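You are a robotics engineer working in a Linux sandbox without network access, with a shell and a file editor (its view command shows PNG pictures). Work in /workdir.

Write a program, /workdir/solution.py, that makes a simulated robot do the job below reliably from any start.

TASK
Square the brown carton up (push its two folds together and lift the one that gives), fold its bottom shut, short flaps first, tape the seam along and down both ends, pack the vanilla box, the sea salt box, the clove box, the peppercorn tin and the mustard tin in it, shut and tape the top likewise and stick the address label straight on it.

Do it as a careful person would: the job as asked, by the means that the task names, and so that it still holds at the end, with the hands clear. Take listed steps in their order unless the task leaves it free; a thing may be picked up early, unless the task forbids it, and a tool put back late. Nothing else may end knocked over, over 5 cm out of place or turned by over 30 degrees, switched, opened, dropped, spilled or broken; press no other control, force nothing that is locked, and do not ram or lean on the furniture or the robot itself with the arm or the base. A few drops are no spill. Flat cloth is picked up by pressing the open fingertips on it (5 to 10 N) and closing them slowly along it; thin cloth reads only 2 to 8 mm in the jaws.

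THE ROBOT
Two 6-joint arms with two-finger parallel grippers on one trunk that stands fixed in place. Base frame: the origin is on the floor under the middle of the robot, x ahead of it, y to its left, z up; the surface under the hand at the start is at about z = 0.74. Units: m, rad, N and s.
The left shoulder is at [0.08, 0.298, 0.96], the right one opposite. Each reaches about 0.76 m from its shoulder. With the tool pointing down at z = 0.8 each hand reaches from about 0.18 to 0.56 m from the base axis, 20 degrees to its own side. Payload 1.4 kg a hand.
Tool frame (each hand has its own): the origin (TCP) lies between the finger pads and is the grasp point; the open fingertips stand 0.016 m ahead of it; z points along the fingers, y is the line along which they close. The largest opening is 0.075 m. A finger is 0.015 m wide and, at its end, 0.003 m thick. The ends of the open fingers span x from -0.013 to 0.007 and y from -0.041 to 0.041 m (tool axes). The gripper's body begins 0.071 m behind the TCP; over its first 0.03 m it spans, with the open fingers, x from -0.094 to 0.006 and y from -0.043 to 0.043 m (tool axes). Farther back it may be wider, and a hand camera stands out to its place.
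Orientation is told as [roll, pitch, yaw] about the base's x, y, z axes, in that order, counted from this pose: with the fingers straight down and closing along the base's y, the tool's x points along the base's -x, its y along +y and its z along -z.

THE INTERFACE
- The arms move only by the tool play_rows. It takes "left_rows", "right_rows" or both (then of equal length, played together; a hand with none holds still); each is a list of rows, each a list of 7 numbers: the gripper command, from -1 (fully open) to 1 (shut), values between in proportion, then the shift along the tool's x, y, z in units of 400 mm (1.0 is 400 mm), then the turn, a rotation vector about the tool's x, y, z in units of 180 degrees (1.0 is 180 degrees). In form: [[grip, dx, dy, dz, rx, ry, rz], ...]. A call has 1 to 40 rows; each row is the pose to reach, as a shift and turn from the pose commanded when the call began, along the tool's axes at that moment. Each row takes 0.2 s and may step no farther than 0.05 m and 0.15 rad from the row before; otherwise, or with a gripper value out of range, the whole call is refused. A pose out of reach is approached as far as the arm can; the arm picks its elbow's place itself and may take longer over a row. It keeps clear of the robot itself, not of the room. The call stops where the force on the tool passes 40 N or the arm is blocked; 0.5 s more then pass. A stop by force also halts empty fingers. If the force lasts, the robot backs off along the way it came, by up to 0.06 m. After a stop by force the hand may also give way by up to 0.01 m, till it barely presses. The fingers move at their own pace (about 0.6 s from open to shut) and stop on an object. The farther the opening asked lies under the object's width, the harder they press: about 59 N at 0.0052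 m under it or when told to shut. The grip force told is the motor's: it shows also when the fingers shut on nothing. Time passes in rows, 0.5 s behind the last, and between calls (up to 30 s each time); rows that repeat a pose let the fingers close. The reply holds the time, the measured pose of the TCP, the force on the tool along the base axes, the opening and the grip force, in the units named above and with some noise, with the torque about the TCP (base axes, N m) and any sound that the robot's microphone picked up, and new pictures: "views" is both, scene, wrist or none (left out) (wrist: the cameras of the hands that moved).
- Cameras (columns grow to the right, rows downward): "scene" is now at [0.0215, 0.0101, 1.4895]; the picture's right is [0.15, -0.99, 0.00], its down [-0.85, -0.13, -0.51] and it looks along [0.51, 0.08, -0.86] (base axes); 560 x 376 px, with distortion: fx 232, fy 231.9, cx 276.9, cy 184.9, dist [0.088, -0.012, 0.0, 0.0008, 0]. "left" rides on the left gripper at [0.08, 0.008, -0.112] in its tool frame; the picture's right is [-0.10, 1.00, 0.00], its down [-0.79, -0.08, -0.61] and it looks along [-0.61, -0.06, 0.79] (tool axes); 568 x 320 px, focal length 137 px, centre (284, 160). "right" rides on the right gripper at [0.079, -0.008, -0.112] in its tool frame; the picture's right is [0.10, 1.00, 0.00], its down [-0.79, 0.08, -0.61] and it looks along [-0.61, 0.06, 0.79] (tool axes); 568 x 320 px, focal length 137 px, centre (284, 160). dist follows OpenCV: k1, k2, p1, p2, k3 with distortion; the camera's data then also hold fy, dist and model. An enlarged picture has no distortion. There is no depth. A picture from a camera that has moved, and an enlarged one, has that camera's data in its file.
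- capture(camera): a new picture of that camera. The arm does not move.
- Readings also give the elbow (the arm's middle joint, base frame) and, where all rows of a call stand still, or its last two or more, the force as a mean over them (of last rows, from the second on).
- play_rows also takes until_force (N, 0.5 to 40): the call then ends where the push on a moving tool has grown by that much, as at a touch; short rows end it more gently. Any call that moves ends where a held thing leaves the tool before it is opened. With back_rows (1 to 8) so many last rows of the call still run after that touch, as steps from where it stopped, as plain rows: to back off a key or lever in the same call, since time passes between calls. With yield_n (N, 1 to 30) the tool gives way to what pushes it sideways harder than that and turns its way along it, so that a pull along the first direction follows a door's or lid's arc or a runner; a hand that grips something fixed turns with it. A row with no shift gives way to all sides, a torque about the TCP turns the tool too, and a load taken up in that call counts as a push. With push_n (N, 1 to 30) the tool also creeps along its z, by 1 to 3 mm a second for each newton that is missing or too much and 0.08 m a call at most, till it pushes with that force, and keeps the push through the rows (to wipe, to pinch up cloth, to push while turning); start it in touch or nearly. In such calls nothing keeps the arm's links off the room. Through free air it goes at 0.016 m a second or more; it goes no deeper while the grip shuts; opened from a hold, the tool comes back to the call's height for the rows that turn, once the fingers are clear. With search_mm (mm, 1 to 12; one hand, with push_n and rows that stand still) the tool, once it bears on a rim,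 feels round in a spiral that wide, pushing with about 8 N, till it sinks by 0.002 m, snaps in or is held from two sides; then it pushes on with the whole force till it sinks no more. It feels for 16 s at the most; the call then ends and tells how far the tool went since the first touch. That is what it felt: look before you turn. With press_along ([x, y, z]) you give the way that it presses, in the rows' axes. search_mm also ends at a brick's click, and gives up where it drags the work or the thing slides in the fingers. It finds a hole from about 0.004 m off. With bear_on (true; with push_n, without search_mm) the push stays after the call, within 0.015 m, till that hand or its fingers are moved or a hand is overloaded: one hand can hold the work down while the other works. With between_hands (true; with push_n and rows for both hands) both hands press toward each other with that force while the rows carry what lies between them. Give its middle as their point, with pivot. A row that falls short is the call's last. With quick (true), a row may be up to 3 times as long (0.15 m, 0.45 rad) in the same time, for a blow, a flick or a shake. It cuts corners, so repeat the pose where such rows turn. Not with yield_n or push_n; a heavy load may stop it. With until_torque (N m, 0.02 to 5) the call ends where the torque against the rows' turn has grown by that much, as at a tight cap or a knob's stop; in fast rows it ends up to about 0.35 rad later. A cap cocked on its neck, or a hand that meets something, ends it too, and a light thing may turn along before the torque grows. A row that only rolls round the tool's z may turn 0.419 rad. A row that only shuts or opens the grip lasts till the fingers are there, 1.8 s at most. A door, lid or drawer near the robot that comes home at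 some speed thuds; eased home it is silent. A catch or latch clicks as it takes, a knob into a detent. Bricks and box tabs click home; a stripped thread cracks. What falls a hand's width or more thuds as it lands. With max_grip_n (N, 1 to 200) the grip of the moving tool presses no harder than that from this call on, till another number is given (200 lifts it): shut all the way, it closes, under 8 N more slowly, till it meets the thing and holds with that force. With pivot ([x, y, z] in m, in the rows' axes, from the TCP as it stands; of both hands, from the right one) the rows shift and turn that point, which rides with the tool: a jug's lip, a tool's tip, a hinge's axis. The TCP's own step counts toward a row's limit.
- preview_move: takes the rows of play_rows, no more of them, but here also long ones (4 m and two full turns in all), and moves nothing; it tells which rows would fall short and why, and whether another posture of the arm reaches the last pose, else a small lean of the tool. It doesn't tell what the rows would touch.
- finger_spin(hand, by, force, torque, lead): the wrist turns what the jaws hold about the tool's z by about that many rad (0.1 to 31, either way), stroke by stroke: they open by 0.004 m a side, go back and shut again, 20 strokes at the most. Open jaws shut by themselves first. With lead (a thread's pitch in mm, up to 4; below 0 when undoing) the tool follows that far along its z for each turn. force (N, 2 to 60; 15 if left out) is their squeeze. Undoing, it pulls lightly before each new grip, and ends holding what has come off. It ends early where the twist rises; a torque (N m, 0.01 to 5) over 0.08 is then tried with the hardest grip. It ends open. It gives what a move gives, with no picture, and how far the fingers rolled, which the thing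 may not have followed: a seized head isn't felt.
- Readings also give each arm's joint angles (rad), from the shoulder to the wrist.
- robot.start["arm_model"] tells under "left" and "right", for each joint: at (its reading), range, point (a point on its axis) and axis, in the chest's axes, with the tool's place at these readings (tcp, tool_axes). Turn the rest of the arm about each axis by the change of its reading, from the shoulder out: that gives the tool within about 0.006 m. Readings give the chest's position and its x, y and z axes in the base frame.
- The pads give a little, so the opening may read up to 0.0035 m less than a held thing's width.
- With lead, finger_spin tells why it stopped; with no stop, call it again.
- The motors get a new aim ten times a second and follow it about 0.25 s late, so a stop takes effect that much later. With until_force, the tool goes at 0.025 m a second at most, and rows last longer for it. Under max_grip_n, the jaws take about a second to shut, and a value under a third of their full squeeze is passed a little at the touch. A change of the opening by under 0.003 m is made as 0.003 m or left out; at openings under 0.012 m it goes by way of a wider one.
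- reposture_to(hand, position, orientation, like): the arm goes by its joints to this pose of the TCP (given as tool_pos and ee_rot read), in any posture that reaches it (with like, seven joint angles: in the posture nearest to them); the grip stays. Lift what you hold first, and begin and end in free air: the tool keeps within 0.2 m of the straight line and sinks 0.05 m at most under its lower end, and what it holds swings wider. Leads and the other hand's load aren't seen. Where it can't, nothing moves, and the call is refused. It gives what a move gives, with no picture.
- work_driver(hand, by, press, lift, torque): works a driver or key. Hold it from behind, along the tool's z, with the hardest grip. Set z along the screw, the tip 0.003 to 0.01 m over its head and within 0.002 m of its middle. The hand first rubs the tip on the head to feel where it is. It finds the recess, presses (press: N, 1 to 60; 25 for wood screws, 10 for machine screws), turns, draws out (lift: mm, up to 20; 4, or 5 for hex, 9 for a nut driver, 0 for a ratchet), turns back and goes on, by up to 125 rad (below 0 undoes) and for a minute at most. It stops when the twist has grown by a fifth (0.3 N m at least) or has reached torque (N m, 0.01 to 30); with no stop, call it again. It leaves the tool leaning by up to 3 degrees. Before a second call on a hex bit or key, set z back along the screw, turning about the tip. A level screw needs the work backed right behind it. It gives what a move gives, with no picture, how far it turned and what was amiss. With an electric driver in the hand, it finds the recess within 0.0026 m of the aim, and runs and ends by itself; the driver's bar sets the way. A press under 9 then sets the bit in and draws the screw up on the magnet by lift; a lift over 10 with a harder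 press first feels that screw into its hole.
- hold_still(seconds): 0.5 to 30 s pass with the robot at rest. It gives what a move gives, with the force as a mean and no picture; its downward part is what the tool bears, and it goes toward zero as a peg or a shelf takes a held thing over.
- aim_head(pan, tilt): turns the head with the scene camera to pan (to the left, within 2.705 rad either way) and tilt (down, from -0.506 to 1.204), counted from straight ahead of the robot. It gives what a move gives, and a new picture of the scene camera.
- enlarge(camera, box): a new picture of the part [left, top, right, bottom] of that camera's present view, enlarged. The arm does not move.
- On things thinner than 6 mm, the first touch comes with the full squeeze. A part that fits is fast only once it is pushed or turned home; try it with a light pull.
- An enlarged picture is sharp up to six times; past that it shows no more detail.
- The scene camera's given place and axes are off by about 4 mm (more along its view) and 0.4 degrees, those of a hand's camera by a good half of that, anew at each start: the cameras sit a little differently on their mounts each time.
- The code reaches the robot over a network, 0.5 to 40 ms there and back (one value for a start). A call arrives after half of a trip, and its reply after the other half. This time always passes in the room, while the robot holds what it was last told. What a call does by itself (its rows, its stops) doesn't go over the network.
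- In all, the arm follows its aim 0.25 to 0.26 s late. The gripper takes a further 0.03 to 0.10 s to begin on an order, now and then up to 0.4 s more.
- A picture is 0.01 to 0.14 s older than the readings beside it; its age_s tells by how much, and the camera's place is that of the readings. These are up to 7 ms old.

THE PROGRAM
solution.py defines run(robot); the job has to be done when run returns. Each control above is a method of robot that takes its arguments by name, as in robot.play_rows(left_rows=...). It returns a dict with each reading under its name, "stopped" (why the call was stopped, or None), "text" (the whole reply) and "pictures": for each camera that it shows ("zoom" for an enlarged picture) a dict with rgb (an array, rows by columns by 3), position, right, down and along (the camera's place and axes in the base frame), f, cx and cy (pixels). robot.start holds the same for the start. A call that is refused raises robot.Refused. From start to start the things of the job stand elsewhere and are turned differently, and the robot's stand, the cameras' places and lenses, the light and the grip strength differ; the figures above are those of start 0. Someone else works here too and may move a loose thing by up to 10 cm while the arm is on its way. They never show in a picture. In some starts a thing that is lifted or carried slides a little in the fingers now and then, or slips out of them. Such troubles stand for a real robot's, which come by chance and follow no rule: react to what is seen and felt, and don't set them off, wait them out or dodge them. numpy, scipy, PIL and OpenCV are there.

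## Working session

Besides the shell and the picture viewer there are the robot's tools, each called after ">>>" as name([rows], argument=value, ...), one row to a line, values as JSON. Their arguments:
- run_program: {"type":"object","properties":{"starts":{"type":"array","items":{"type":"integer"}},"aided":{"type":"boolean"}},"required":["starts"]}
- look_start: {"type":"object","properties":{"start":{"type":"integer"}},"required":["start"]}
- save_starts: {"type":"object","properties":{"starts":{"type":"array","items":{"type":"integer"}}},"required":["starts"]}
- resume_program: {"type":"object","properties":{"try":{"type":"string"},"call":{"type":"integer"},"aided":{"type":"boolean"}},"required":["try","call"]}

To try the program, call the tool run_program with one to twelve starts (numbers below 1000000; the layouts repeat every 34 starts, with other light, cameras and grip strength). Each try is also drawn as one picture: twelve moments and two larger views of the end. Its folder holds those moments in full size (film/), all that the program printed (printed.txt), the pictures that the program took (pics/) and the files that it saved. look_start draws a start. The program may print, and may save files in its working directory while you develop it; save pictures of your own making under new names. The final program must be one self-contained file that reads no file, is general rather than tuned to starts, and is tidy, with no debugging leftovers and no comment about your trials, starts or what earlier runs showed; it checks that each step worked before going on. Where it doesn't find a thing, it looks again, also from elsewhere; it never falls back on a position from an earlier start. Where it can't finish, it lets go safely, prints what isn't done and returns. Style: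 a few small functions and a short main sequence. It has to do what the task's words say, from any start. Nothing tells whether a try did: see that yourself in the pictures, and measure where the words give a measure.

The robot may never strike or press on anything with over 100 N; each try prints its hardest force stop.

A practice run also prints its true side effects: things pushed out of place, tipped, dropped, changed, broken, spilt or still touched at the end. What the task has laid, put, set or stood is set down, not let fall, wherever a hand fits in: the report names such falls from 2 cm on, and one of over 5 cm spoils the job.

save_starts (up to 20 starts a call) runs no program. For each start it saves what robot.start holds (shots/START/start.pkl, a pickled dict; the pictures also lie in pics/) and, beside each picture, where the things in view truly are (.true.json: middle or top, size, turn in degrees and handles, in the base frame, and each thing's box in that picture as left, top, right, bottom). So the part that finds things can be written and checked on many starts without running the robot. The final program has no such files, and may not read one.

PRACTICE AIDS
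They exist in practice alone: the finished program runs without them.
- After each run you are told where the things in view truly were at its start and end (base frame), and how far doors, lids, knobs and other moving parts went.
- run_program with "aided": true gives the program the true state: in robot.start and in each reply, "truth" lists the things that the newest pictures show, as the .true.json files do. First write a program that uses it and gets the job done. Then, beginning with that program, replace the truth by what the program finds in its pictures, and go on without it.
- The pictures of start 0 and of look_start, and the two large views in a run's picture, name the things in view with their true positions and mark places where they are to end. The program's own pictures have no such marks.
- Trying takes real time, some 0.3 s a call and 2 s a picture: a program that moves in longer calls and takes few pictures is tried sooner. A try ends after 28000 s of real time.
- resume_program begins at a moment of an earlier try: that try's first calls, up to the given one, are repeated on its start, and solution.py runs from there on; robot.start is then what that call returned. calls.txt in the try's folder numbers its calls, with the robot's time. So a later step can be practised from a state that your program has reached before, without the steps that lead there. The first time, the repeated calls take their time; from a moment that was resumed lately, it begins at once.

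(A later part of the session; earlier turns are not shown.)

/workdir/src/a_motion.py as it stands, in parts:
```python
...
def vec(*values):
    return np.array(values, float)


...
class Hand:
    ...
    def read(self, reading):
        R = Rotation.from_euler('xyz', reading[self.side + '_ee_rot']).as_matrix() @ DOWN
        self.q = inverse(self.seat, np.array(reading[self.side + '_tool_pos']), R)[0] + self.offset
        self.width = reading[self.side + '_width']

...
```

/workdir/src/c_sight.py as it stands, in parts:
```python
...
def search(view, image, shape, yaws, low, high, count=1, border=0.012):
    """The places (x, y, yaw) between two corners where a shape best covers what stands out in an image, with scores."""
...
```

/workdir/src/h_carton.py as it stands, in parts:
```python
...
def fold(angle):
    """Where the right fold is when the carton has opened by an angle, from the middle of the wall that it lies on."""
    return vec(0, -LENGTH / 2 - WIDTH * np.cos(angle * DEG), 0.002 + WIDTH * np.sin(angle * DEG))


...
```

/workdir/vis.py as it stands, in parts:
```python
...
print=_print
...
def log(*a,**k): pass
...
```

```bash
cd /workdir && cat src/c_sight.py src/d_things.py && cat cal.py
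```

```text
# ---------------------------------------------------------------- pictures

GRAIN = 0.004
CLOSING_IN = (0.012, 0.008, 0.005, 0.004, 0.004)


def prism(box):
    """A box as a solid: the corners of its lower and of its upper face."""
    corners = np.array([[[i, j, k] for i, j in ((-1, -1), (1, -1), (1, 1), (-1, 1))] for k in (-1, 1)])
    return box[:3] + (corners * box[3:6]) @ box[6:].reshape(3, 3).T


def drum(box):
    """The upright cylinder in a box, as a solid."""
    ring = apply(rz(np.arange(0, 360, 15)), X * 1.006)
    return box[:3] + (np.array([ring - Z, ring + Z]) * box[3:6]) @ box[6:].reshape(3, 3).T


def edges(solids):
    parts = [(np.stack([s, np.roll(s, 1, 1)], 2).reshape(-1, 2, 3), np.swapaxes(s, 0, 1)) for s in solids]
    return np.concatenate([part for pair in parts for part in pair])


def fill(shape, outlines):
    """A mask of the convex hulls of some sets of pixels."""
    mask = np.zeros(shape, np.uint8)
    for points in outlines:
        points = np.clip(points[np.isfinite(points).all(1)], -1e4, 1e4)
        if len(points):
            cv2.fillConvexPoly(mask, cv2.convexHull(np.round(16 * points - 8).astype(np.int32)), 1, shift=4)
    return mask


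def ramp(values, low, high):
    return np.clip((values - low) / (high - low), 0, 1)


class View:
    """A picture, its camera, and which of its pixels may be trusted."""

    def __init__(self, picture, balance=1.0):
        self.rgb = (picture['rgb'] / balance / 255).astype(np.float32)
        self.place = np.array(picture['position'], float)
        self.axes = Rotation.from_matrix(np.column_stack([picture[k] for k in ('right', 'down', 'along')])).as_matrix()
        self.focal = vec(picture['f'], picture.get('fy', picture['f']))
        self.middle = vec(picture['cx'], picture['cy'])
        self.lens = np.zeros(5) if picture.get('dist') is None else picture['dist']
        self.free = np.ones(self.rgb.shape[:2], np.float32)

    def moved(self, error):
        """The same picture, with its camera shifted and turned in its own axes."""
        view = copy.copy(self)
        view.place = self.place + self.axes @ error[:3]
        view.axes = self.axes @ Rotation.from_rotvec(error[3:]).as_matrix()
        return view

    def carried(self, before, after):
        """The same picture, with its camera carried along from one pose (place, axes) to another."""
        view, R = copy.copy(self), after[1] @ before[1].T
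        view.place, view.axes = after[0] + R @ (self.place - before[0]), R @ self.axes
        return view

    def project(self, points):
        x, y, z = np.moveaxis((points - self.place) @ self.axes, -1, 0)
        z = np.where(z > 0.01, z, np.nan)
        x, y, (k1, k2, p1, p2, k3) = x / z, y / z, self.lens
        r = x * x + y * y
        gain = 1 + r * (k1 + r * (k2 + r * k3))
        bent = [x * gain + 2 * p1 * x * y + p2 * (r + 2 * x * x), y * gain + p1 * (r + 2 * y * y) + 2 * p2 * x * y]
        return self.middle + self.focal * np.stack(bent, -1)

    def scale(self, points):
        """Pixels to a metre at these points."""
        return self.focal[0] / np.abs((points - self.place) @ self.axes[:, 2])

    @staticmethod
    def sample(image, pixels):
        at = np.nan_to_num(pixels.reshape(-1, 2), nan=-9.0) - 0.5
        return ndimage.map_coordinates(image, at.T[::-1], float, order=1).reshape(pixels.shape[:-1])

    def paint(self, solids, fine=1):
        return fill(np.multiply(self.free.shape, fine), [fine * self.project(s.reshape(-1, 3)) for s in solids])

    def without(self, solids, margin=2):
        """The same picture, with these solids and some pixels round them not to be trusted."""
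        view = copy.copy(self)
        view.free = self.free * (1 - cv2.dilate(self.paint(solids), np.ones((2 * margin + 1,) * 2, np.uint8)))
        return view

    def behind(self, centres, radii):
        """The same picture, with what these spheres hide not to be trusted."""
        view = copy.copy(self)
        view.free = self.free.copy()
        for pixel, radius in zip(self.project(centres), radii * self.scale(centres)):
            if np.abs(pixel).max() < 1e4:
                cv2.circle(view.free, pixel.astype(int).tolist(), int(radius + 1), 0, -1)
        return view

    def colour(self, hue, span, least, most=2.0):
        """How much each pixel has a hue within span degrees, and a saturation from least to most."""
        h, s, v = cv2.split(cv2.cvtColor(cv2.GaussianBlur(self.rgb, (0, 0), 0.6), cv2.COLOR_RGB2HSV))
        s = s * v / (v + 0.02)
        return ramp(np.abs(wrap(h - hue)), 1.3 * span, 0.8 * span) * ramp(s, 0.6 * least, 1.4 * least) * ramp(s, most + 0.1, most)

    def closed(self, image, point, size):
        """An image without the print and gaps that are smaller than size at this point."""
        width = 2 * int(min(size * self.scale(point), 30) / 2) + 1
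        return cv2.morphologyEx(image, cv2.MORPH_CLOSE, cv2.getStructuringElement(cv2.MORPH_ELLIPSE, (width, width)))

    def contrast(self, image, solids):
        """How much more of an image lies on some solids than round them."""
        inside = self.paint(solids)
        within, around = ((image * self.free * k).sum() / max((self.free * k).sum(), 1) for k in (inside, cv2.dilate(inside, np.ones((9, 9), np.uint8)) - inside))
        return within - around

    def rim(self, solids):
        """Points on the outline of solids, as edge numbers and places along them, with the outward directions."""
        ends = self.project(edges(solids))
        run = np.nan_to_num(ends[:, 1] - ends[:, 0])
        counts = np.minimum(np.linalg.norm(run, axis=1) / 3 + 0.7, 150).astype(int)
        index = np.repeat(np.arange(len(ends)), counts)
        along = np.concatenate([(np.arange(n) + 0.5) / max(n, 1) for n in counts])[:, None]
        pixels, normals = ends[index, 0] + along * run[index], unit(run[index, ::-1] * vec(1, -1))
        mask = self.paint(solids, 4)
        ahead, behind = (self.sample(mask, 4 * (pixels + step * normals)) > 0.5 for step in (0.5, -0.5))
        normals[ahead] *= -1
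        keep = (ahead != behind) & (self.sample(mask, 4 * (pixels + 3 * normals)) < 0.5) & (self.sample(self.free, pixels) > 0.99)
        return index[keep], along[keep], normals[keep]

    def seek(self, image, pixels, normals, reach):
        """Where, within reach along the normals, the image falls most steeply, and by how much."""
        steps = np.linspace(-1.5, 1.5, 49)
        line = pixels[:, None] + (reach[:, None] * steps)[..., None] * normals[:, None]
        values, free = self.sample(image, line), self.sample(self.free, line)
        fall = ndimage.correlate1d(values, vec(1, 2, 3, 3, 3, 0, -3, -3, -3, -2, -1) / 12, axis=1)
        fall = np.where(ndimage.minimum_filter1d(free, 11, axis=1) > 0.99, fall, 0)
        best = 8 + (fall * (1 - 0.3 * steps ** 2))[:, 8:-8].argmax(1)
        a, b, c = (fall[np.arange(len(best)), best + k] for k in (-1, 0, 1))
        return reach * (steps[best] + np.clip((a - c) / np.minimum(2 * (a - 2 * b + c), -1e-9), -1, 1) / 16), b


def match(model, images, guess, spread, reaches, start=None):
    """Adjust the numbers of a model until its outlines lie on the edges of some images.

    model(numbers) gives a view and a list of solids for each image. The search narrows through
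    reaches (m). Returns the numbers and, for each image, the part of the outline that met an edge."""
    def outline(numbers, rims):
        points = []
        for (view, solids), (index, along, _) in zip(model(numbers), rims):
            ends = edges(solids)[index]
            points.append(ends[:, 0] + along * (ends[:, 1] - ends[:, 0]))
            yield view, points[-1], view.project(points[-1])

    state = np.zeros(len(guess)) if start is None else (start - guess) / spread
    for reach in reaches:
        numbers = guess + spread * state
        rims = [view.rim(solids) for view, solids in model(numbers)]
        found = []
        for (view, points, pixels), image, (_, _, normals) in zip(outline(numbers, rims), images, rims):
            span = np.clip(reach * view.scale(points), 2, 60)
            offset, fall = view.seek(image, pixels, normals, span)
            strength = ramp(fall / max(np.percentile(np.append(fall, 0), 75), 0.05), 0.25, 0.7)
            found.append((pixels, normals, offset, span, strength))
        pixels, normals, offset, span, strength = map(np.concatenate, zip(*found))
        shifted = [np.concatenate([p for _, _, p in outline(numbers + 0.01 * step, rims)]) for step in np.diag(spread)]
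        slope = np.nan_to_num(((np.array(shifted) - pixels) * normals).sum(-1).T / 0.01)
        step = np.zeros(len(guess))
        for tolerance in (0.6, 0.4, 0.25, 0.2, 0.2):
            weight = strength / (1 + ((offset - slope @ step) / (tolerance * span)) ** 2) / (0.5 * span) ** 2
            step = np.linalg.solve(slope.T @ (weight[:, None] * slope) + np.eye(len(guess)), slope.T @ (weight * offset) - state)
        state = state + step
    met = [(s * (np.abs(o) < 0.6 * r)).sum() / max(len(s), 12) for _, _, o, r, s in found]
    return guess + spread * state, np.array(met)


def ground(low, high):
    """A grid of points on the plane of the table; x runs down the rows."""
    xs, ys = (np.arange(a, b, GRAIN) + GRAIN / 2 for a, b in zip(low, high))
    return np.stack(np.meshgrid(xs, ys, [TABLE], indexing='ij'), -1)[:, :, 0]


def search(view, image, shape, yaws, low, high, count=1, border=0.012):
    """The places (x, y, yaw) between two corners where a shape best covers what stands out in an image, with scores."""
    def shadows(place):
        corners = [s.reshape(-1, 3) - view.place for s in shape(place)]
        return [(view.place + c * (TABLE - view.place[2]) / c[:, 2:])[:, 1::-1] - place[1::-1] for c in corners]

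    reach = np.abs(np.vstack(shadows(vec(*high, yaws[0])))).max() + 0.05
    points = ground(low - reach, high + reach)
    pixels = view.project(points)
    free = view.sample(view.free, pixels).astype(np.float32)
    plan = view.sample(image, pixels).astype(np.float32) * free
    scores = []
    for yaw in yaws:
        outlines = shadows(vec(*(low + high) / 2, yaw))
        half = int((np.abs(np.vstack(outlines)).max() + border) / GRAIN) + 1
        inside = fill((2 * half + 1,) * 2, [s / GRAIN + half + 0.5 for s in outlines])
        ring = cv2.dilate(inside, np.ones((3, 3), np.uint8), iterations=round(border / GRAIN)) - inside
        within, around, seen = (cv2.filter2D(a, -1, k / np.float32(k.sum()), borderType=cv2.BORDER_CONSTANT)
                                for a, k in ((plan, inside), (plan, ring), (free, ring)))
        scores.append(within - around / np.maximum(seen, 0.3))
    places, turns = points[..., :2].reshape(-1, 2), np.argmax(scores, 0).ravel()
    score = np.where(((places > low) & (places < high)).all(1), np.max(scores, 0).ravel(), -9)
    for _ in range(count):
        best = score.argmax()
        yield vec(*places[best], yaws[turns[best]]), score[best]
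        score[np.linalg.norm(places - places[best], axis=1) < 0.06] = -9


def table_corners(view):
    """The near right and the far left corner of the table: its first long straight edges seen from the middle."""
    points = ground(vec(0.15, -0.85), vec(1.0, 0.85))
    plan = np.stack([view.sample(view.rgb[..., k], view.project(points)) for k in range(3)], -1)
    plan = np.log(ndimage.gaussian_filter(plan, (0.7, 0.7, 0)) + 0.05)
    xs, ys = points[:, 0, 0], points[0, :, 1]
    across = np.median(np.abs(np.gradient(plan, axis=0)).sum(-1)[:, np.abs(ys) < 0.45], 1)
    along = np.median(np.abs(np.gradient(plan, axis=1)).sum(-1)[xs > 0.35], 0)
    near = xs[(across > 0.07 + 1.5 * np.median(across)) & (xs < 0.42)].max(initial=0.19)
    sides = ys[(along > 0.07 + 1.5 * np.median(along)) & (np.abs(ys) > 0.4)]
    return vec(near, sides[sides < 0].max(initial=-0.8)), vec(0.9, sides[sides > 0].min(initial=0.8))


def colour_cast(view):
    """The colour of the light as a camera sees it, from the darker half of the grey table."""
    pixels = view.project(ground(vec(0.35, -0.5), vec(0.9, 0.5))[::3, ::3]).reshape(-1, 2)
    colours = np.stack([view.sample(view.rgb[..., k], pixels) for k in range(3)], -1)
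    colours = np.vstack([colours[view.sample(view.free, pixels) > 0.99] + 0.01, np.ones(3)])
    colours = colours[colours.max(1) <= np.median(colours.max(1))]
    return np.median(colours / colours.mean(1, keepdims=True), 0)


# ---------------------------------------------------------------- the things on the table

FACING = range(-60, 61, 6)


class Thing:
    """A rigid thing of boxes and drums that stands on the table at a place (x, y, yaw)."""

    def __init__(self, name, parts, colour, yaws, least, around=(), print_size=0.008):
        self.name, self.parts, self.colour, self.yaws, self.least = name, parts, colour, yaws, least
        self.around, self.print_size, self.place = list(around), print_size, None

    def frame(self, place=None):
        x, y, yaw = self.place if place is None else place
        return vec(x, y, TABLE), rz(yaw)

    def at(self, *point):
        origin, R = self.frame()
        return origin + R @ vec(*point)

    def solids(self, place=None):
        """The parts by which it is known in a picture."""
        origin, R = self.frame(place)
        return [origin + form(box) @ R.T for form, box in self.parts]

    def outline(self):
        return self.solids() + [prism(box) for box in self.boxes()[len(self.parts):]]

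    def boxes(self, place=None):
        """All of it, as an obstacle."""
        origin, R = self.frame(place)
        return [block(origin + R @ box[:3], R @ box[6:].reshape(3, 3), 2 * box[3:6]) for box in [b for _, b in self.parts] + self.around]

    def image(self, view, near):
        return view.closed(self.colour(view).astype(np.float32), vec(*near[:2], TABLE), self.print_size)

    def fit(self, view, image, guess):
        """The place near a guess where its outline lies on the edges of an image, and how much of it does."""
        place, met = match(lambda place: [(view, self.solids(place))], [image], guess, vec(0.01, 0.01, 10), CLOSING_IN)
        return place, met[0]

    def find(self, view, low, high):
        """Its likeliest place between two corners of the table, and how sure that is, from 0 to 1."""
        image, best = self.image(view, (low + high) / 2), (None, 0.0)
        for rough, _ in search(view, image, self.solids, self.yaws, low, high, 3):
            guess, score = next(search(view, image, self.solids, self.yaws, rough[:2] - 0.05, rough[:2] + 0.05))
            place, met = self.fit(view, image, guess)
            best = max(best, (place, np.sqrt(max(score, 0) * met)), key=lambda found: found[1])
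            if best[1] > 0.7:
                break
        return best


def upright(x, y, size, foot=0.0):
    return block(vec(x, y, foot + size[2] / 2), np.eye(3), size)


def pale(view):
    """Brightness, for pale things, on a scale that copes with shade."""
    return np.log(view.rgb[..., 1:].min(-1) + 0.08) / 1.2 + 2


def white(view):
    """What is whiter than the hand's breadth round it, unlike a patch of glare."""
    width = int(np.clip(0.1 * view.focal[0] / (view.place[2] - 0.8), 20, 200))
    image = cv2.morphologyEx(view.rgb.min(-1) ** 1.5, cv2.MORPH_TOPHAT, np.ones((width, width), np.uint8))
    return image / max(np.percentile(image * view.free, 99.5), 0.2)


def item(name, form, size, colour, entry, slot):
    """A thing to pack, with where it enters the carton and where it is then set down."""
    thing = Thing(name, [(form, upright(0, 0, size))], colour, range(0, 180, 10) if form is prism else [0], 0.45)
    thing.size, thing.round, thing.entry, thing.slot = np.array(size), form is drum, entry, slot
    return thing


def items():
    return [item('vanilla box', prism, (0.115, 0.032, 0.026), pale, (0.032, 0.028), (0.044, 0.034)),
            item('sea salt box', prism, (0.066, 0.046, 0.04), lambda view: view.colour(213, 25, 0.35), (-0.018, 0.045), (-0.033, 0.06)),
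            item('clove box', prism, (0.06, 0.042, 0.036), lambda view: view.colour(4, 14, 0.35), (0.028, -0.06), (0.036, -0.069)),
            item('peppercorn tin', drum, (0.053, 0.053, 0.04), lambda view: view.colour(115, 45, 0.2), (-0.024, -0.045), (-0.033, -0.073)),
            item('mustard tin', drum, (0.053, 0.053, 0.04), lambda view: view.colour(51, 11, 0.42), (-0.015, -0.013), (-0.015, -0.013))]


def tape_gun():
    roll, handle = upright(0.035, 0.009, (0.108, 0.108, 0.048), 0.005), upright(-0.0937, -0.0173, (0.12, 0.022, 0.032), 0.013)
    return Thing('tape gun', [(drum, roll), (prism, handle)], lambda view: view.colour(15, 28, 0.25), range(-180, 180, 10), 0.3,
                 [upright(0.11, -0.035, (0.088, 0.056, 0.058))])


def label_on_feeder():
    label, feeder = upright(0, 0, (0.114, 0.076, 0.0004), 0.0748), upright(0.024, 0, (0.125, 0.12, 0.075))
    return Thing('address label', [(prism, label)], white, FACING, 0.5, [feeder])


def leaflet():
    return Thing('leaflet', [(prism, block(ry(30) @ vec(0, 0, 0.1515), ry(30), (0.004, 0.423, 0.303)))], pale, FACING, 0.25, print_size=0.03)


class Carton(Thing):
    """The carton: besides its place, its shear and the angles of the flaps at its two ends.

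    Its length runs along the y of its frame. It lies on a long wall, with the low flaps toward the
    robot, or stands with the high flaps up. Walls and flaps are counted far, left, near, right."""

    def __init__(self):
        super().__init__('carton', [], lambda view: view.colour(34, 14, 0.22), range(-66, 114, 6), 0.35, print_size=0.004)
        self.shear, self.low, self.high, self.standing = 178.0, np.zeros(4), np.zeros(4), False

    def but(self, **changes):
        """The carton as it would be after some changes."""
        other = copy.copy(self)
        vars(other).update(changes)
        return other

    def braced(self):
        """Whether flaps that are folded in keep it from shearing."""
        return max(self.low[1], self.high[1]) > 60

    def frame(self, place=None):
        """The middle of the squared carton, and its axes."""
        x, y, yaw = self.place if place is None else place
        above = BOARD + WIDTH / 2 if not self.standing else HEIGHT / 2 + (0.002 if self.low.min() > 60 else FLAP)
        return vec(x, y, TABLE + above), rz(yaw)

    def boxes(self, place=None):
        centre, F = self.frame(place)
        if not self.standing:
            return carton_panels(centre, F @ rz(90) @ rx(90), self.shear, self.low, self.high)
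        return carton_panels(centre - F @ Y * WIDTH / 2 * np.cos(self.shear * DEG), F @ rz(90), self.shear, self.low, self.high)

    def solids(self, place=None):
        return [prism(box) for box in self.boxes(place)]

    def outline(self):
        return self.solids()

    def flap(self, wall, angle, off, reach=0.06):
        """A point off the outer face of a high flap that is bent in by an angle, and the way into that face."""
        out, (s, c) = rz(90 * wall) @ X, (np.sin(angle * DEG), np.cos(angle * DEG))
        hinge = out * (LENGTH if wall % 2 else WIDTH) / 2 + Z * (HEIGHT / 2 - BOARD * (wall % 2))
        return self.at(*hinge + reach * (c * Z - s * out) + off * (c * out + s * Z)), self.frame()[1] @ -(c * out + s * Z)


def warmth(view):
    """Red less blue, in which brown card stands out from a grey table in any light."""
    return view.rgb[..., 0] - view.rgb[..., 2]
from vis import *
import vis
def shots_of(f):
    S=list(records(f,'states')); k=next(i for i,s in enumerate(S) if s[1]=='calibrate'); n0=S[k][0]; n1=S[k+1][0]
    b=DEV['b']=thaw(Null(),f,S[k][2]); shots=[]; later=[]
    for n,kind,pv,st in records(f,'views'):
        if n<=n0: continue
        s=pickle.loads(st); v=unpack_view(pv)
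        i=None if kind=='zoom' else int(np.argmin([np.linalg.norm(forward(h['base'],h['q'])[0]-v.place) for h in s['hands']]))
        if n<=n1: shots.append((None,None,v) if i is None else (b.hands[i],s['hands'][i]['q'],v))
        elif i is not None: later.append((n,i,v,s))
    a=thaw(Null(),f,S[k+1][2]); DEV['b']=b
    return b,shots,later,a
def true_places(b,truth):
    b.robot.truth=truth; b.robot.fresh=set(truth); return [true_place(b,t) for t in b.things(b.leaflet)]
if __name__=='__main__':
    f=folder(int(sys.argv[1]),int(sys.argv[2])); b,shots,later,a=shots_of(f); things=a.things(a.leaflet); ims=[]
    print(a.errors,[(h.base-h.seat,h.offset/DEG) for h in a.hands])
    for hand,q,v in shots:
        if hand is None: w=v.moved(a.errors['scene'])
        else:
            h=getattr(a,hand.side); w=v.carried(hand.told(q),forward(h.base,q+h.offset)[:2]).moved(a.errors[h.side])
        images=[warmth(w) if t is a.carton else t.image(w,t.place) for t in things]
        model=lambda n:[(w.moved(n),t.solids()) for t in things]
        n0,m0=match(model,images,np.zeros(6),np.full(6,1e-6),(0.004,))
        n,m=match(model,images,np.zeros(6),V(.004,.004,.004,.03,.03,.03),(0.03,.02,0.012,.008,.006,.004,.004))
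        print(hand and hand.side,q if hand else '',m0.round(1),m.round(1),(n[:3]*1e3).round(0),(n[3:]/DEG).round(1))
        if hand: ims.append(draw(w,[s for t in things for s in t.solids()[:12]]))
    sheet(ims,3)
```

```bash
cd /workdir && cat src/l_main.py && cat sq.py vis.py && python sq.py '067_start154' | head -80
```

```text
# ---------------------------------------------------------------- the job

def clear_hands(bench, hands):
    """Stop pushing and take empty hands away, whichever of them can go first."""
    nudges = [{hand: way(hand.pose()[0] + 0.012 * vec(0, hand.sign, 1))} for hand in hands]
    for routes in [{hand: way(q=hand.q, push=np.zeros(3)) for hand in hands}] + nudges:
        with contextlib.suppress(Failed):
            bench.move(routes)
    for hand in hands:
        with contextlib.suppress(Failed):
            bench.park(hand)
    bench.park(*hands)
    for hand in hands:
        hand.reckon()


def let_go(bench, keep=False):
    """Set down what is held and clear the hands; if keep, the left hand and the gun stay as they are."""
    for hand, held in list(bench.held.items()):
        bench.move({hand: way(opening=SHUT, rows=6)})
        if hand.width < 0.008:
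            if isinstance(held, Grip) and bench.carton.standing and distance(hand.pose()[0] * vec(1, 1, 0), upright(*bench.carton.place[:2], (WIDTH, LENGTH, 0))) < 0.001:
                bench.packed.append(held.thing)
            hand.load, hand.mass = np.zeros((0, 4)), 0.0
            del bench.held[hand]
        elif isinstance(held, Grip):
            boxes, held.width = bench.boxes(held.thing), hand.width
            points = held.setting(*free_spots(bench, hand, held.thing, [site_zone(bench)]), boxes, hand.base)[1]
            bench.approach({hand: points[0]}, boxes)
            lay(bench, held, points[1], held.width + 0.02, points[:1])
        elif not keep:
            lay_gun(bench, bench.gun.place, 0.08)
    hands = [hand for hand in bench.hands[keep:] if hand not in bench.held]
    if hands:
        clear_hands(bench, hands)


def insist(bench, step, *details, keep=False):
    """Do a step; where it goes wrong, let go, look for the thing that it is about, and try again."""
    for attempt in range(5):
        try:
            if attempt:
                let_go(bench, keep)
                if details and isinstance(details[0], Thing) and details[0] not in bench.packed and bench.right not in bench.held:
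                    bench.seek(details[:1], 1 if details[0] in bench.items else -1)
            return step(bench, *details)
        except Failed as trouble:
            if attempt == 4:
                raise
            print('Trying again:', trouble)


def prepare(bench):
    insist(bench, survey)
    insist(bench, calibrate, np.random.default_rng(0))
    choose_site(bench)
    choose_slant(bench)
    choose_gun_rest(bench)
    make_room(bench, squaring_zone(bench))


def square_carton(bench):
    insist(bench, square_up, itertools.cycle((18, 22, 25)))
    insist(bench, roll_over, True)


def shut_bottom(bench):
    insist(bench, shut_flaps, 150, 60)


def tape_carton(bench):
    insist(bench, tape_seam)


def pack_goods(bench):
    insist(bench, steer, bench.site)
    insist(bench, roll_over, False)
    insist(bench, roll_over, True)
    insist(bench, spread_short_flaps)
    for thing in bench.items:
        insist(bench, pack, thing)


def shut_top(bench):
    insist(bench, shut_flaps, 132, 30)


def put_gun_back(bench):
    insist(bench, carry_gun, bench.gun, bench.gun_home)


def label_carton(bench):
    insist(bench, steer, choose_labelling_place(bench))
    stick_label(bench, insist(bench, fetch_label, bench.label, iter((-0.0015, 0.003, -0.006, 0.007, 0.011))))


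STEPS = [('looking over the table', prepare), ('squaring the carton', square_carton), ('shutting its bottom', shut_bottom),
         ('taping its bottom', tape_carton), ('packing it', pack_goods), ('shutting its top', shut_top), ('taping its top', tape_carton),
         ('putting the tape gun back', put_gun_back), ('sticking the label on', label_carton)]


def run(robot):
    bench, steps = Bench(robot), list(STEPS)
    try:
        while steps:
            steps[0][1](bench)
            steps.pop(0)
    except (Failed, robot.Refused) as trouble:
        print('Stopped: %s. Not done: %s.' % (trouble, ', '.join(name for name, _ in steps)))
    try:
        let_go(bench)
    except (Failed, robot.Refused) as trouble:
        print('The hands are not clear: %s.' % trouble)
import sys,re,glob,numpy as np
np.set_printoptions(precision=0,suppress=True,linewidth=200)
# every open_tube: hands in the true carton's frame at each move
for f in sorted(sum([glob.glob('runs/%s'%a) for a in sys.argv[1:]],[])):
    L=open(f+'/log.txt').read().split('\n'); M={int(l.split()[0][1:]):l for l in open(f+'/moves.txt')}
    for i,l in enumerate(L):
        m=re.search(r'#(\d+) \d+s open_tube ([\d.]+) (\d+)',l)
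        if not m: continue
        a=int(m[1]); e=next(x for x in L[i+1:] if 'end open_tube' in x); z=int(re.search(r'#(\d+)',e)[1]); bad='FAILED' in L[L.index(e,i)-1]
        out=[]
        for n in range(a+3,z+1):
            if n not in M: continue
            t=re.findall(r'TRUE\[([^\]]*)\] y([-\d.]+) \S+ tilt(\d+) sh([\d.]+)',M[n])
            if not t: continue
            c=np.array([float(x) for x in t[0][0].split()]); y=np.radians(float(t[0][1])); R=np.array([[np.cos(y),-np.sin(y),0],[np.sin(y),np.cos(y),0],[0,0,1]])
            P=[np.array([float(x) for x in re.findall(h+r'\[([^\]]*)\]',M[n])[0].split()]) for h in 'LR']; F=[np.array([float(x) for x in s.split()]) for s in re.findall(r'F\[([^\]]*)\]',M[n])]
            c[2]=.74; out.append('%d L%s R%s F%s%s t%s sh%s'%(n,(P[0]-c)@R*1e3,(P[1]-c)@R*1e3,F[0]@R,F[1]@R,t[0][2],t[0][3]))
        print(f[5:],m[3],'BAD' if bad else 'ok',t and t[0][:2]); 
        for o in out[1:]: print('    ',o)
import pickle,glob,os,sys,time
os.environ['OMP_NUM_THREADS']='1'
DRY=True
for f in sorted(glob.glob('/workdir/src/[a-l]_*.py'))+['/workdir/src/z_dev.py']: exec(compile(open(f).read(),f,'exec'))
print=_print
from PIL import Image
class Null:
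    n=0;t=0;truth={};fresh=set()
def folder(run,start): return '/workdir/runs/%03d_start%d'%(run,start)
def data():
    for d in sorted(glob.glob('/workdir/runs/050*')):
        st,log=pickle.load(open(d+'/data.pkl','rb')); yield int(d[-2:]),st,log,{t['name']:t for l in log[:-1] for t in l[1]['truth']}
def pic(l): return list(l[1]['pictures'].values())[0]
def draw(view,solids,k=1,im=None,col=(0,255,255)):
    if im is None: im=cv2.resize((np.clip(view.rgb,0,1)**.8*255).astype('u1'),None,fx=k,fy=k,interpolation=cv2.INTER_CUBIC)
    for a,b in (view.project(edges(solids))*k if len(solids) else []):
        if np.isfinite([a,b]).all(): cv2.line(im,tuple((a*16-8).astype(int).tolist()),tuple((b*16-8).astype(int).tolist()),col,1,cv2.LINE_8,4)
    return im
def sheet(ims,cols,name='/workdir/pics/a.png'):
    h,w=max(i.shape[0] for i in ims),max(i.shape[1] for i in ims); ims=[np.pad(i,((0,h-i.shape[0]),(0,w-i.shape[1]),(0,0))) for i in ims]; ims+=[0*ims[0]]*(-len(ims)%cols)
    Image.fromarray(np.vstack([np.hstack(ims[i:i+cols]) for i in range(0,len(ims),cols)])).save(name)
def rep(f,n):
    l=[l for l in open(f+'/replies.txt') if l.startswith('#%d '%n)][0]; d={}
    for p in l.split(' | '):
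        k,_,v=p.partition(': ')
        try: d[k]=eval(v)
        except Exception: pass
    return d
def log(*a,**k): pass
def keep(*a): pass
def load(run,start,n):
    b=DEV['b']=thaw(Null(),folder(run,start),n); return b
067_start154 18 BAD ('0.37  0.249 0.819', '11.6')
     92 L[ -7. 116.  -1.] R[  -8. -268.   11.] F[0. 0. 2.][-1. -2.  6.] t0 sh178.0
     93 L[ -7. 107.  -1.] R[  -8. -249.   14.] F[0. 2. 4.][-3. -5.  1.] t0 sh178.0
     94 L[ -7. 104.  -1.] R[  -8. -251.   14.] F[1. 6. 3.][-1. -7.  2.] t0 sh178.0
     95 L[ -8. 104.  -1.] R[  -8. -228.   87.] F[0. 6. 2.][-0. -9.  1.] t0 sh148.8
     96 L[ -6. 105.  -1.] R[  -8. -251.   17.] F[-1.  2.  2.][-1. -3.  2.] t0 sh176.3
067_start154 22 ok ('0.356 0.292 0.856', '9.2')
     108 L[ -7. 114.  -1.] R[  -5. -266.   11.] F[0. 0. 4.][-3. -1.  6.] t0 sh176.3
     109 L[ -6. 108.  -1.] R[  -4. -248.   13.] F[1. 1. 4.][ 2. -6.  2.] t0 sh175.4
     110 L[ -8. 104.  -1.] R[  -5. -248.   13.] F[-0.  4.  5.][ 0. -8.  2.] t0 sh175.5
     111 L[ -7. 105.  -1.] R[  -9. -202.   89.] F[-2.  5.  5.][ 0. -4. -2.] t0 sh136.0
     112 L[-5. 67. -1.] R[  -7. -138.  130.] F[-1.  1.  3.][-7. -7.  0.] t24 sh130.3
067_start154 25 ok ('0.359 0.377 0.842', '-2.7')
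     130 L[ -2. -26.  32.] R[ -15. -112.   74.] F[0. 0. 7.][-2. -3.  0.] t12 sh178.0
     131 L[  3. -34.  26.] R[ -16. -110.   50.] F[ 0.  1. 16.][0. 0. 1.] t14 sh178.0
     132 L[  3. -34.  26.] R[-23. -78.  67.] F[ 0.  0. 16.][-3. -5.  1.] t14 sh178.0
     133 L[  3. -45.  27.] R[-16. -59.  79.] F[ 4.  4. 11.][-1. -2.  0.] t13 sh178.0
     134 L[  6. -41.  26.] R[ -10. -206.  130.] F[ 2.  0. 13.][ 2.  4. -1.] t12 sh178.0
```

```bash
cd /workdir && cat > sq2.py <<'EOF'
import sys,re,glob,numpy as np
np.set_printoptions(precision=0,suppress=True,linewidth=200)
W,Lg=.15,.21
import vis
W,Lg=vis.WIDTH,vis.LENGTH
chord=lambda a: np.linalg.norm(vis.fold(a)-vis.vec(0,Lg/2,.002))
for f in sorted(sum([glob.glob('runs/%s'%a) for a in sys.argv[1:]],[])):
    L=open(f+'/log.txt').read().split('\n'); M={int(l.split()[0][1:]):l for l in open(f+'/moves.txt')}
    for i,l in enumerate(L):
        m=re.search(r'#(\d+) \d+s open_tube ([\d.]+) (\d+)',l)
        if not m: continue
        a=int(m[1]); e=next(x for x in L[i+1:] if 'end open_tube' in x); z=int(re.search(r'#(\d+)',e)[1]); bad='FAILED' in L[L.index(e,i)-1]
        out=[]
        for n in range(a+3,z+1):
            if n not in M: continue
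            t=re.findall(r'TRUE\[([^\]]*)\] y([-\d.]+) \S+ tilt(\d+) sh([\d.]+)',M[n])
            if not t: continue
            P=[np.array([float(x) for x in re.findall(h+r'\[([^\]]*)\]',M[n])[0].split()]) for h in 'LR']
            out.append((np.linalg.norm(P[0]-P[1]),P[1][2]-.74,180-float(t[0][3]),int(t[0][2]),t[0][0]))
        if len(out)<3: continue
        o3=out[-3]; slack=o3[0]-chord(float(m[2]))
        print(f[5:],m[2],m[3],'BAD' if bad else 'ok ','y',o3[4].split()[1],'z0 %.0f slack %.0f'%(o3[1]*1e3,slack*1e3),' | '.join('miss %.0f z %.0f ang %.0f t%d'%(1e3*(o[0]-slack-chord(a)),o[1]*1e3,o[2],o[3]) for o,a in zip(out[-2:],(44,92))))
EOF
python sq2.py '06[4-7]_*'; python -c "
import vis,numpy as np
c=lambda a: np.linalg.norm(vis.fold(a)-vis.vec(0,vis.LENGTH/2,.002))
print([(a,round(1e3*(c(a)-c(44)),1)) for a in (2,10,15,20,25,30,35,40,50,60,70,80,92)])"
```

```text
064_start100 2.493057483108828 18 ok  y 0.015 z0 9 slack -10 miss 5 z 103 ang 42 t0 | miss 4 z 152 ang 95 t1
064_start74 2.5815899663489006 18 ok  y 0.081 z0 10 slack -10 miss 7 z 100 ang 40 t0 | miss 7 z 154 ang 94 t1
064_start76 2.959458184723104 18 ok  y 0.074 z0 8 slack -7 miss 7 z 97 ang 39 t0 | miss 2 z 153 ang 95 t1
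064_start79 2.9276437079765856 18 ok  y -0.038 z0 10 slack -7 miss 5 z 103 ang 41 t0 | miss 2 z 154 ang 95 t1
064_start80 3.136518553620391 18 BAD y -0.011 z0 13 slack -9 miss 17 z 96 ang 2 t12 | miss 97 z 16 ang 2 t1
064_start80 2.9715424973015274 22 ok  y 0.002 z0 12 slack -8 miss 5 z 104 ang 41 t0 | miss 6 z 155 ang 95 t1
064_start82 2.98143636002186 18 ok  y 0. z0 8 slack -6 miss 3 z 99 ang 40 t0 | miss 3 z 152 ang 94 t1
064_start83 2.506563802229067 18 BAD y 0.021 z0 36 slack -42 miss -14 z 123 ang 2 t0 | miss 94 z 39 ang 2 t0
064_start83 2.527600418148893 22 BAD y 0.02 z0 37 slack -43 miss -15 z 122 ang 2 t0 | miss 90 z 39 ang 2 t0
064_start83 2.4132736238331063 25 BAD y 0.017 z0 36 slack -43 miss -15 z 122 ang 2 t0 | miss 95 z 39 ang 2 t0
064_start83 2.4832033873036323 18 BAD y 0.017 z0 35 slack -44 miss -16 z 121 ang 2 t0 | miss 92 z 37 ang 2 t0
064_start83 2.3926039457454067 22 BAD y 0.014 z0 35 slack -42 miss -18 z 121 ang 2 t0 | miss 92 z 39 ang 2 t0
064_start85 2.646737674396377 18 ok  y 0.014 z0 6 slack -8 miss 5 z 99 ang 41 t0 | miss 2 z 151 ang 96 t1
064_start88 2.61634699224075 18 ok  y 0.071 z0 7 slack -6 miss 4 z 99 ang 40 t0 | miss 4 z 152 ang 93 t1
064_start94 2.6679442171347034 18 ok  y -0.009 z0 7 slack -9 miss 5 z 100 ang 41 t0 | miss 5 z 152 ang 95 t1
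064_start95 2.414172047824536 18 BAD y -0.104 z0 8 slack 27 miss -14 z 15 ang 2 t0 | miss 62 z 16 ang 2 t0
064_start95 3.1017877213348584 22 ok  y 0.039 z0 18 slack -16 miss 10 z 109 ang 38 t1 | miss 35 z 170 ang 82 t2
066_start105 2.9145878491832207 18 ok  y 0.144 z0 9 slack -5 miss 6 z 99 ang 39 t0 | miss 4 z 153 ang 94 t1
066_start70 2.6171441728393177 18 ok  y 0.056 z0 9 slack -6 miss 5 z 100 ang 40 t0 | miss 3 z 154 ang 93 t1
066_start75 2.5881717128510786 18 ok  y -0.024 z0 11 slack -7 miss 6 z 101 ang 40 t0 | miss 7 z 154 ang 94 t1
066_start82 2.9096244945205 18 BAD y -0.033 z0 10 slack -9 miss 24 z 91 ang 2 t13 | miss 85 z 19 ang 2 t2
066_start82 2.7183503166777996 22 ok  y -0.026 z0 7 slack -9 miss 9 z 88 ang 35 t0 | miss 3 z 152 ang 94 t1
066_start83 2.5260328749018015 18 ok  y -0.027 z0 16 slack -17 miss 8 z 104 ang 39 t0 | miss 12 z 161 ang 94 t1
066_start84 2.869562696510229 18 ok  y 0.074 z0 8 slack -7 miss 3 z 102 ang 41 t0 | miss 3 z 152 ang 94 t1
066_start88 2.8603437945043027 18 ok  y 0.091 z0 8 slack -6 miss 4 z 99 ang 40 t0 | miss 4 z 151 ang 94 t0
066_start93 2.986492026756281 18 ok  y 0.006 z0 14 slack -19 miss 9 z 97 ang 36 t0 | miss 8 z 158 ang 95 t1
066_start94 2.830780507613497 18 ok  y -0.014 z0 6 slack -9 miss 3 z 100 ang 42 t0 | miss 2 z 150 ang 95 t1
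066_start95 2.9236483400298425 18 ok  y 0.046 z0 10 slack -7 miss 6 z 102 ang 41 t0 | miss 5 z 154 ang 95 t1
066_start96 2.475391509579765 18 ok  y 0.144 z0 8 slack -6 miss 10 z 88 ang 34 t0 | miss 1 z 153 ang 95 t1
067_start140 2.51983535355717 18 ok  y 0.119 z0 8 slack -12 miss 9 z 90 ang 35 t0 | miss 8 z 152 ang 92 t1
067_start149 2.7944764166147706 18 ok  y 0.034 z0 14 slack -25 miss 7 z 94 ang 34 t0 | miss 4 z 159 ang 95 t1
067_start154 2.560758939488551 18 BAD y 0.249 z0 14 slack -5 miss 14 z 87 ang 31 t0 | miss 108 z 17 ang 4 t0
067_start154 3.7411242184040816 22 ok  y 0.256 z0 13 slack -8 miss -7 z 89 ang 44 t0 | miss -3 z 130 ang 50 t24
067_start154 161.90872453994749 25 ok  y 0.387 z0 67 slack -16 miss -261 z 79 ang 2 t13 | miss -42 z 130 ang 2 t12
067_start155 3.121967851617569 18 BAD y 0.209 z0 9 slack -7 miss 13 z 83 ang 32 t0 | miss 107 z 12 ang 4 t0
067_start155 4.105334540122499 22 ok  y 0.215 z0 9 slack -8 miss 9 z 88 ang 37 t0 | miss 5 z 124 ang 57 t18
067_start157 2.5171632502042485 18 BAD y 0.145 z0 9 slack -7 miss 24 z 86 ang 4 t11 | miss 108 z 14 ang 4 t0
067_start157 2.4223259575018687 22 ok  y 0.158 z0 9 slack -7 miss 10 z 92 ang 36 t0 | miss 7 z 153 ang 94 t0
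067_start159 2.839223195518116 18 ok  y -0.024 z0 8 slack -6 miss 7 z 100 ang 40 t0 | miss 4 z 154 ang 95 t1
067_start160 2.6951740230165626 18 ok  y 0.061 z0 8 slack -10 miss 6 z 97 ang 38 t0 | miss 4 z 153 ang 95 t1
067_start165 2.8657299956168742 18 ok  y 0.038 z0 7 slack -5 miss 6 z 97 ang 39 t0 | miss -0 z 153 ang 96 t1
067_start166 2.647651070317721 18 ok  y 0.006 z0 9 slack -6 miss 4 z 106 ang 43 t0 | miss 3 z 153 ang 95 t1
067_start167 2.9810224180278055 18 ok  y 0.168 z0 9 slack -6 miss 10 z 90 ang 35 t0 | miss 6 z 153 ang 93 t0
067_start169 3.167248645492009 18 ok  y 0.164 z0 10 slack -8 miss 10 z 90 ang 34 t0 | miss 4 z 154 ang 94 t0
[(2, np.float64(25.4)), (10, np.float64(24.1)), (15, np.float64(22.5)), (20, np.float64(20.1)), (25, np.float64(17.2)), (30, np.float64(13.5)), (35, np.float64(9.3)), (40, np.float64(4.4)), (50, np.float64(-7.3)), (60, np.float64(-21.3)), (70, np.float64(-37.6)), (80, np.float64(-56.1)), (92, np.float64(-80.8))]
```

```bash
cd /workdir && sed -n 95,310p src/a_motion.py
```

```text
        R = R @ turn(axis, q[..., i])
        places.append(p)
        axes.append(R @ axis)
        p = p + R @ link
    return p, R, np.stack(places, -2), np.stack(axes, -2)


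def inverse(base, p, R, offset=0.0):
    """Joint angles for tool poses, and how far (rad) they stay inside their limits."""
    wrist = p - R @ LINKS[5] - base
    q1 = np.arctan2(wrist[..., 1], wrist[..., 0])
    M = turn(Z, -q1) @ R
    pitch = np.arctan2(M[..., 0, 2], M[..., 2, 2])
    r = np.hypot(wrist[..., 0], wrist[..., 1]) - LINKS[0, 0] - LINKS[3, 2] * np.sin(pitch)
    z = wrist[..., 2] - LINKS[3, 2] * np.cos(pitch)
    upper, fore = np.linalg.norm(LINKS[1:3], axis=1)
    cosine = (r * r + z * z - upper ** 2 - fore ** 2) / (2 * upper * fore)
    elbow = np.arccos(np.clip(cosine, -1, 1))
    q2 = np.arctan2(r, z) - np.arctan2(fore * np.sin(elbow), upper + fore * np.cos(elbow))
    q3 = elbow - np.arctan2(LINKS[2, 0], LINKS[2, 2])
    q4 = wrap(pitch - q2 - q3, 2 * np.pi)
    q5 = np.arcsin(np.clip(-M[..., 1, 2], -1, 1))
    q = np.stack([q1, q2, q3, q4, q5, np.arctan2(M[..., 1, 0], M[..., 1, 1])], -1)
    return q, np.minimum(np.minimum(q - offset - LOW, HIGH - q + offset).min(-1), 3 * (1 - cosine) - 0.04)


class Hand:
    """One arm: where it is, where it is meant to be, and the command that makes up for its softness."""

    def __init__(self, side, reading):
        self.side, self.sign = side, 1 if side == 'left' else -1
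        self.base = self.seat = vec(0.06, 0.3 * self.sign, 0.96)
        self.offset = np.zeros(6)
        self.tip, self.push, self.opening = np.zeros(3), np.zeros(3), OPEN
        self.mass, self.centre, self.load = 0.0, np.zeros(3), np.zeros((0, 4))
        self.bias, self.heading = np.zeros(6), np.zeros(6)
        self.read(reading)
        self.goal = self.command = self.q

    def read(self, reading):
        R = Rotation.from_euler('xyz', reading[self.side + '_ee_rot']).as_matrix() @ DOWN
        self.q = inverse(self.seat, np.array(reading[self.side + '_tool_pos']), R)[0] + self.offset
        self.width = reading[self.side + '_width']

    def correct(self, shift, offset):
        """Take into account how far the arm's base and joints truly lie from their readings."""
        self.q, self.goal, self.command = (q + offset - self.offset for q in (self.q, self.goal, self.command))
        self.base, self.offset = self.seat + shift, offset

    def told(self, q):
        """The tool's pose as the robot reads it."""
        return forward(self.seat, q - self.offset)[:2]

    def pose(self, q=None):
        """Place of the working point (tip), and the tool's axes."""
        p, R = forward(self.base, self.q if q is None else q)[:2]
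        return p + R @ self.tip, R

    def solve(self, p, R):
        return inverse(self.base, p - R @ self.tip, R, self.offset)

    def give(self, q, point, force):
        """How far a force at a point of the tool bends the joints."""
        p, R, places, axes = forward(self.base, q)
        return apply(np.cross(axes, (p + R @ point)[..., None, :] - places), force) / STIFFNESS

    def aim(self, q, push, heading):
        """The command under which the arm rests at q and pushes with that force."""
        lead = self.give(q, self.centre, 9.81 * self.mass * Z) + self.give(q, self.tip, push)
        return np.clip(q + lead + self.bias + 0.7 * STICTION * heading, LOW + self.offset + 0.005, HIGH + self.offset - 0.005)

    def reckon(self):
        """In free air: tell from where the arm rests what its command must be."""
        self.goal, self.command = self.q, self.aim(self.q, self.push, self.heading)

    def lag(self):
        """How far the tip is from where it is meant to be."""
        return np.linalg.norm(self.pose(self.goal)[0] - self.pose()[0])


def way(p=None, R=None, **more):
    """A waypoint: tip place p and axes R, or joint angles q; opening, push (N) and rows are optional."""
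    return dict(p=p, R=R, **more)


class Body:
    """Moves the two hands through waypoints."""

    def __init__(self, robot):
        self.robot, self.heard = robot, ''
        self.left, self.right = self.hands = Hand('left', robot.start), Hand('right', robot.start)

    def note(self, reply):
        for hand in self.hands:
            hand.read(reply)
        self.heard += reply['text'] + '\n'
        return reply

    def sounds(self):
        return ' '.join(line for line in self.heard.splitlines() if line.startswith('heard'))

    def wait(self, seconds):
        for passed in range(0, seconds, 30):
            self.note(self.robot.hold_still(seconds=min(30, seconds - passed)))

    def steps(self, hand, start, point, count):
        """Joint angles, pushes and openings on the way from one state to a waypoint."""
        q0, push0, opening = start
        t = np.arange(1, count + 1)[:, None] / count
        if 'q' in point:
            q = q0 + t * (point['q'] - q0)
        else:
            (p0, R0), (p1, R1) = hand.pose(q0), self.end(hand, q0, point)
            q, margin = hand.solve(p0 + t * (p1 - p0), Rotation.from_rotvec(t * rotvec(R1 @ R0.T)).as_matrix() @ R0)
            if margin.min() < -0.02:
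                raise Failed('the %s hand cannot reach %s' % (hand.side, p1.round(3)))
        pushes = push0 + t * (np.asarray(point.get('push', push0)) - push0)
        return [(a, b, point.get('opening', opening)) for a, b in zip(q, pushes)]

    @staticmethod
    def end(hand, q0, point):
        p, R = hand.pose(point.get('q', q0))
        return (p if point['p'] is None else np.asarray(point['p'], float)), (R if point['R'] is None else point['R'])

    def rows_needed(self, hand, start, point, speed):
        (p0, R0), (p1, R1) = hand.pose(start[0]), self.end(hand, start[0], point)
        swing = np.abs(point['q'] - start[0]).max() if 'q' in point else 0
        angle = max(swing, np.linalg.norm(rotvec(R1 @ R0.T)))
        change = np.linalg.norm(point.get('push', start[1]) - start[1])
        rows = max(np.linalg.norm(p1 - p0) / (0.2 * speed), angle / min(0.12, 0.05 + speed), change / 3)
        return max(int(np.ceil(rows - 1e-6)), point.get('rows', 1))

    def move(self, routes, speed=0.2, **options):
        """Take each hand through its waypoints, in step with the other."""
        routes = {h: r if isinstance(r, list) else [r] for h, r in routes.items()}
        states = {h: [(h.goal, h.push, h.opening)] for h in routes}
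        for i in range(max(map(len, routes.values()))):
            points = {h: r[i] if i < len(r) else way() for h, r in routes.items()}
            count = max(self.rows_needed(h, states[h][-1], points[h], speed) for h in routes)
            for h in routes:
                states[h] += self.steps(h, states[h][-1], points[h], count)
        frames = [{h: (h.command, h.heading, *states[h][0]) for h in routes}]
        for i in range(1, len(next(iter(states.values())))):
            frame = {}
            for h in routes:
                q, push, opening = states[h][i]
                heading = np.clip(frames[-1][h][1] + (q - states[h][i - 1][0]) / 0.006, -1, 1)
                frame[h] = (h.aim(q, push, heading), heading, q, push, opening)
            frames += self.fill(frames[-1], frame)
        self.play(frames[1:], **options)

    @staticmethod
    def fill(before, after):
        """The frames that lead to the next one within the step limits of a row."""
        count = 1
        for h in after:
            (p0, R0), (p1, R1) = h.told(before[h][0]), h.told(after[h][0])
            count = max(count, int(max(np.linalg.norm(p1 - p0) / 0.046, np.linalg.norm(rotvec(R1 @ R0.T)) / 0.135)) + 1)
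        return [{h: (before[h][0] + (after[h][0] - before[h][0]) * k / count, *after[h][1:]) for h in after}
                for k in range(1, count + 1)]

    def send(self, frames, **options):
        """Play as many frames as fit in one call; gives the reply and how many were played."""
        rows = {}
        for h in frames[0]:
            (p0, R0), (p, R) = h.told(h.command), h.told(np.array([f[h][0] for f in frames]))
            grip = [1 - 2 * min(f[h][4], OPEN) / OPEN for f in frames]
            rows[h.side + '_rows'] = np.column_stack([grip, (p - p0) @ R0 / 0.4, rotvec(R0.T @ R) / np.pi])
        far = np.any([(np.abs(r[:, 1:4]).max(1) > 0.98) | (np.linalg.norm(r[:, 4:], axis=1) > 0.9) for r in rows.values()], 0)
        count = int(np.argmax(far)) if far.any() else len(far)
        reply = self.note(self.robot.play_rows(**{name: r[:count].tolist() for name, r in rows.items()}, **options))
        row = re.search(r'(?:stopped in|the arm can:) row (\d+)', reply['text'])
        return reply, min(int(row[1]), count) if row else count

    def play(self, frames, stalls=3, **options):
        """Play frames. A stop ends them, unless an arm only stalled near its course: then both take up their loads again and go on."""
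        while frames:
            reply, count = self.send(frames[:40], **options)
            for h, state in frames[count - 1].items():
                h.command, h.heading, h.goal, h.push, h.opening = state
            frames, stopped = frames[count:], reply['stopped'] or ''
            short = [h for h in self.hands if h.side + ' hand out of reach' in reply['text']]
            if stopped:
                stalled = stalls and 'blocked;' in stopped and all(h.lag() < 0.03 + 0.05 * h.mass for h in self.hands)
                again = {h: (h.aim(h.q, h.push, h.heading), h.heading, h.q, h.push, h.opening) for h in self.hands}
                for h in self.hands:
                    h.command, h.goal, h.push = h.q, h.q, np.zeros(3)
                if not stalled:
                    raise Stopped(stopped)
                stalls -= 1
                self.play(self.fill({h: (h.q,) for h in self.hands}, again), stalls)
                frames = frames and self.fill({h: (h.command,) for h in self.hands}, frames[0]) + frames[1:]
            elif short:
                for h in short:
                    if not h.push.any():
                        h.reckon()
                raise Stopped('a hand is out of reach')

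    def settle(self, *hands):
        """In free air: learn how far the joints rest off their aim, and go to the aim once more."""
        routes = {}
        for h in hands:
            h.bias = h.bias + h.command - h.aim(h.q, h.push, h.heading)
            routes[h], h.goal = way(q=h.goal, rows=2), h.q
        self.move(routes)

    def track(self, routes, most=6.0, free=np.eye(3), give_up=1.0):
        """Like move, but after each waypoint push harder, by `most` N at the most, toward where a hand lags."""
        extra = {h: np.zeros(3) for h in routes}
        for points in zip(*routes.values()):
            self.move({h: dict(point, push=point['push'] + extra[h]) for h, point in zip(routes, points)}, 0.08)
            for h in routes:
                if h.lag() > give_up:
                    raise Failed('the %s hand is held up' % h.side)
                extra[h] = extra[h] + 160 * free @ (h.pose(h.goal)[0] - h.pose()[0])
                extra[h] *= min(1, most / (np.linalg.norm(extra[h]) + 1e-9))
```

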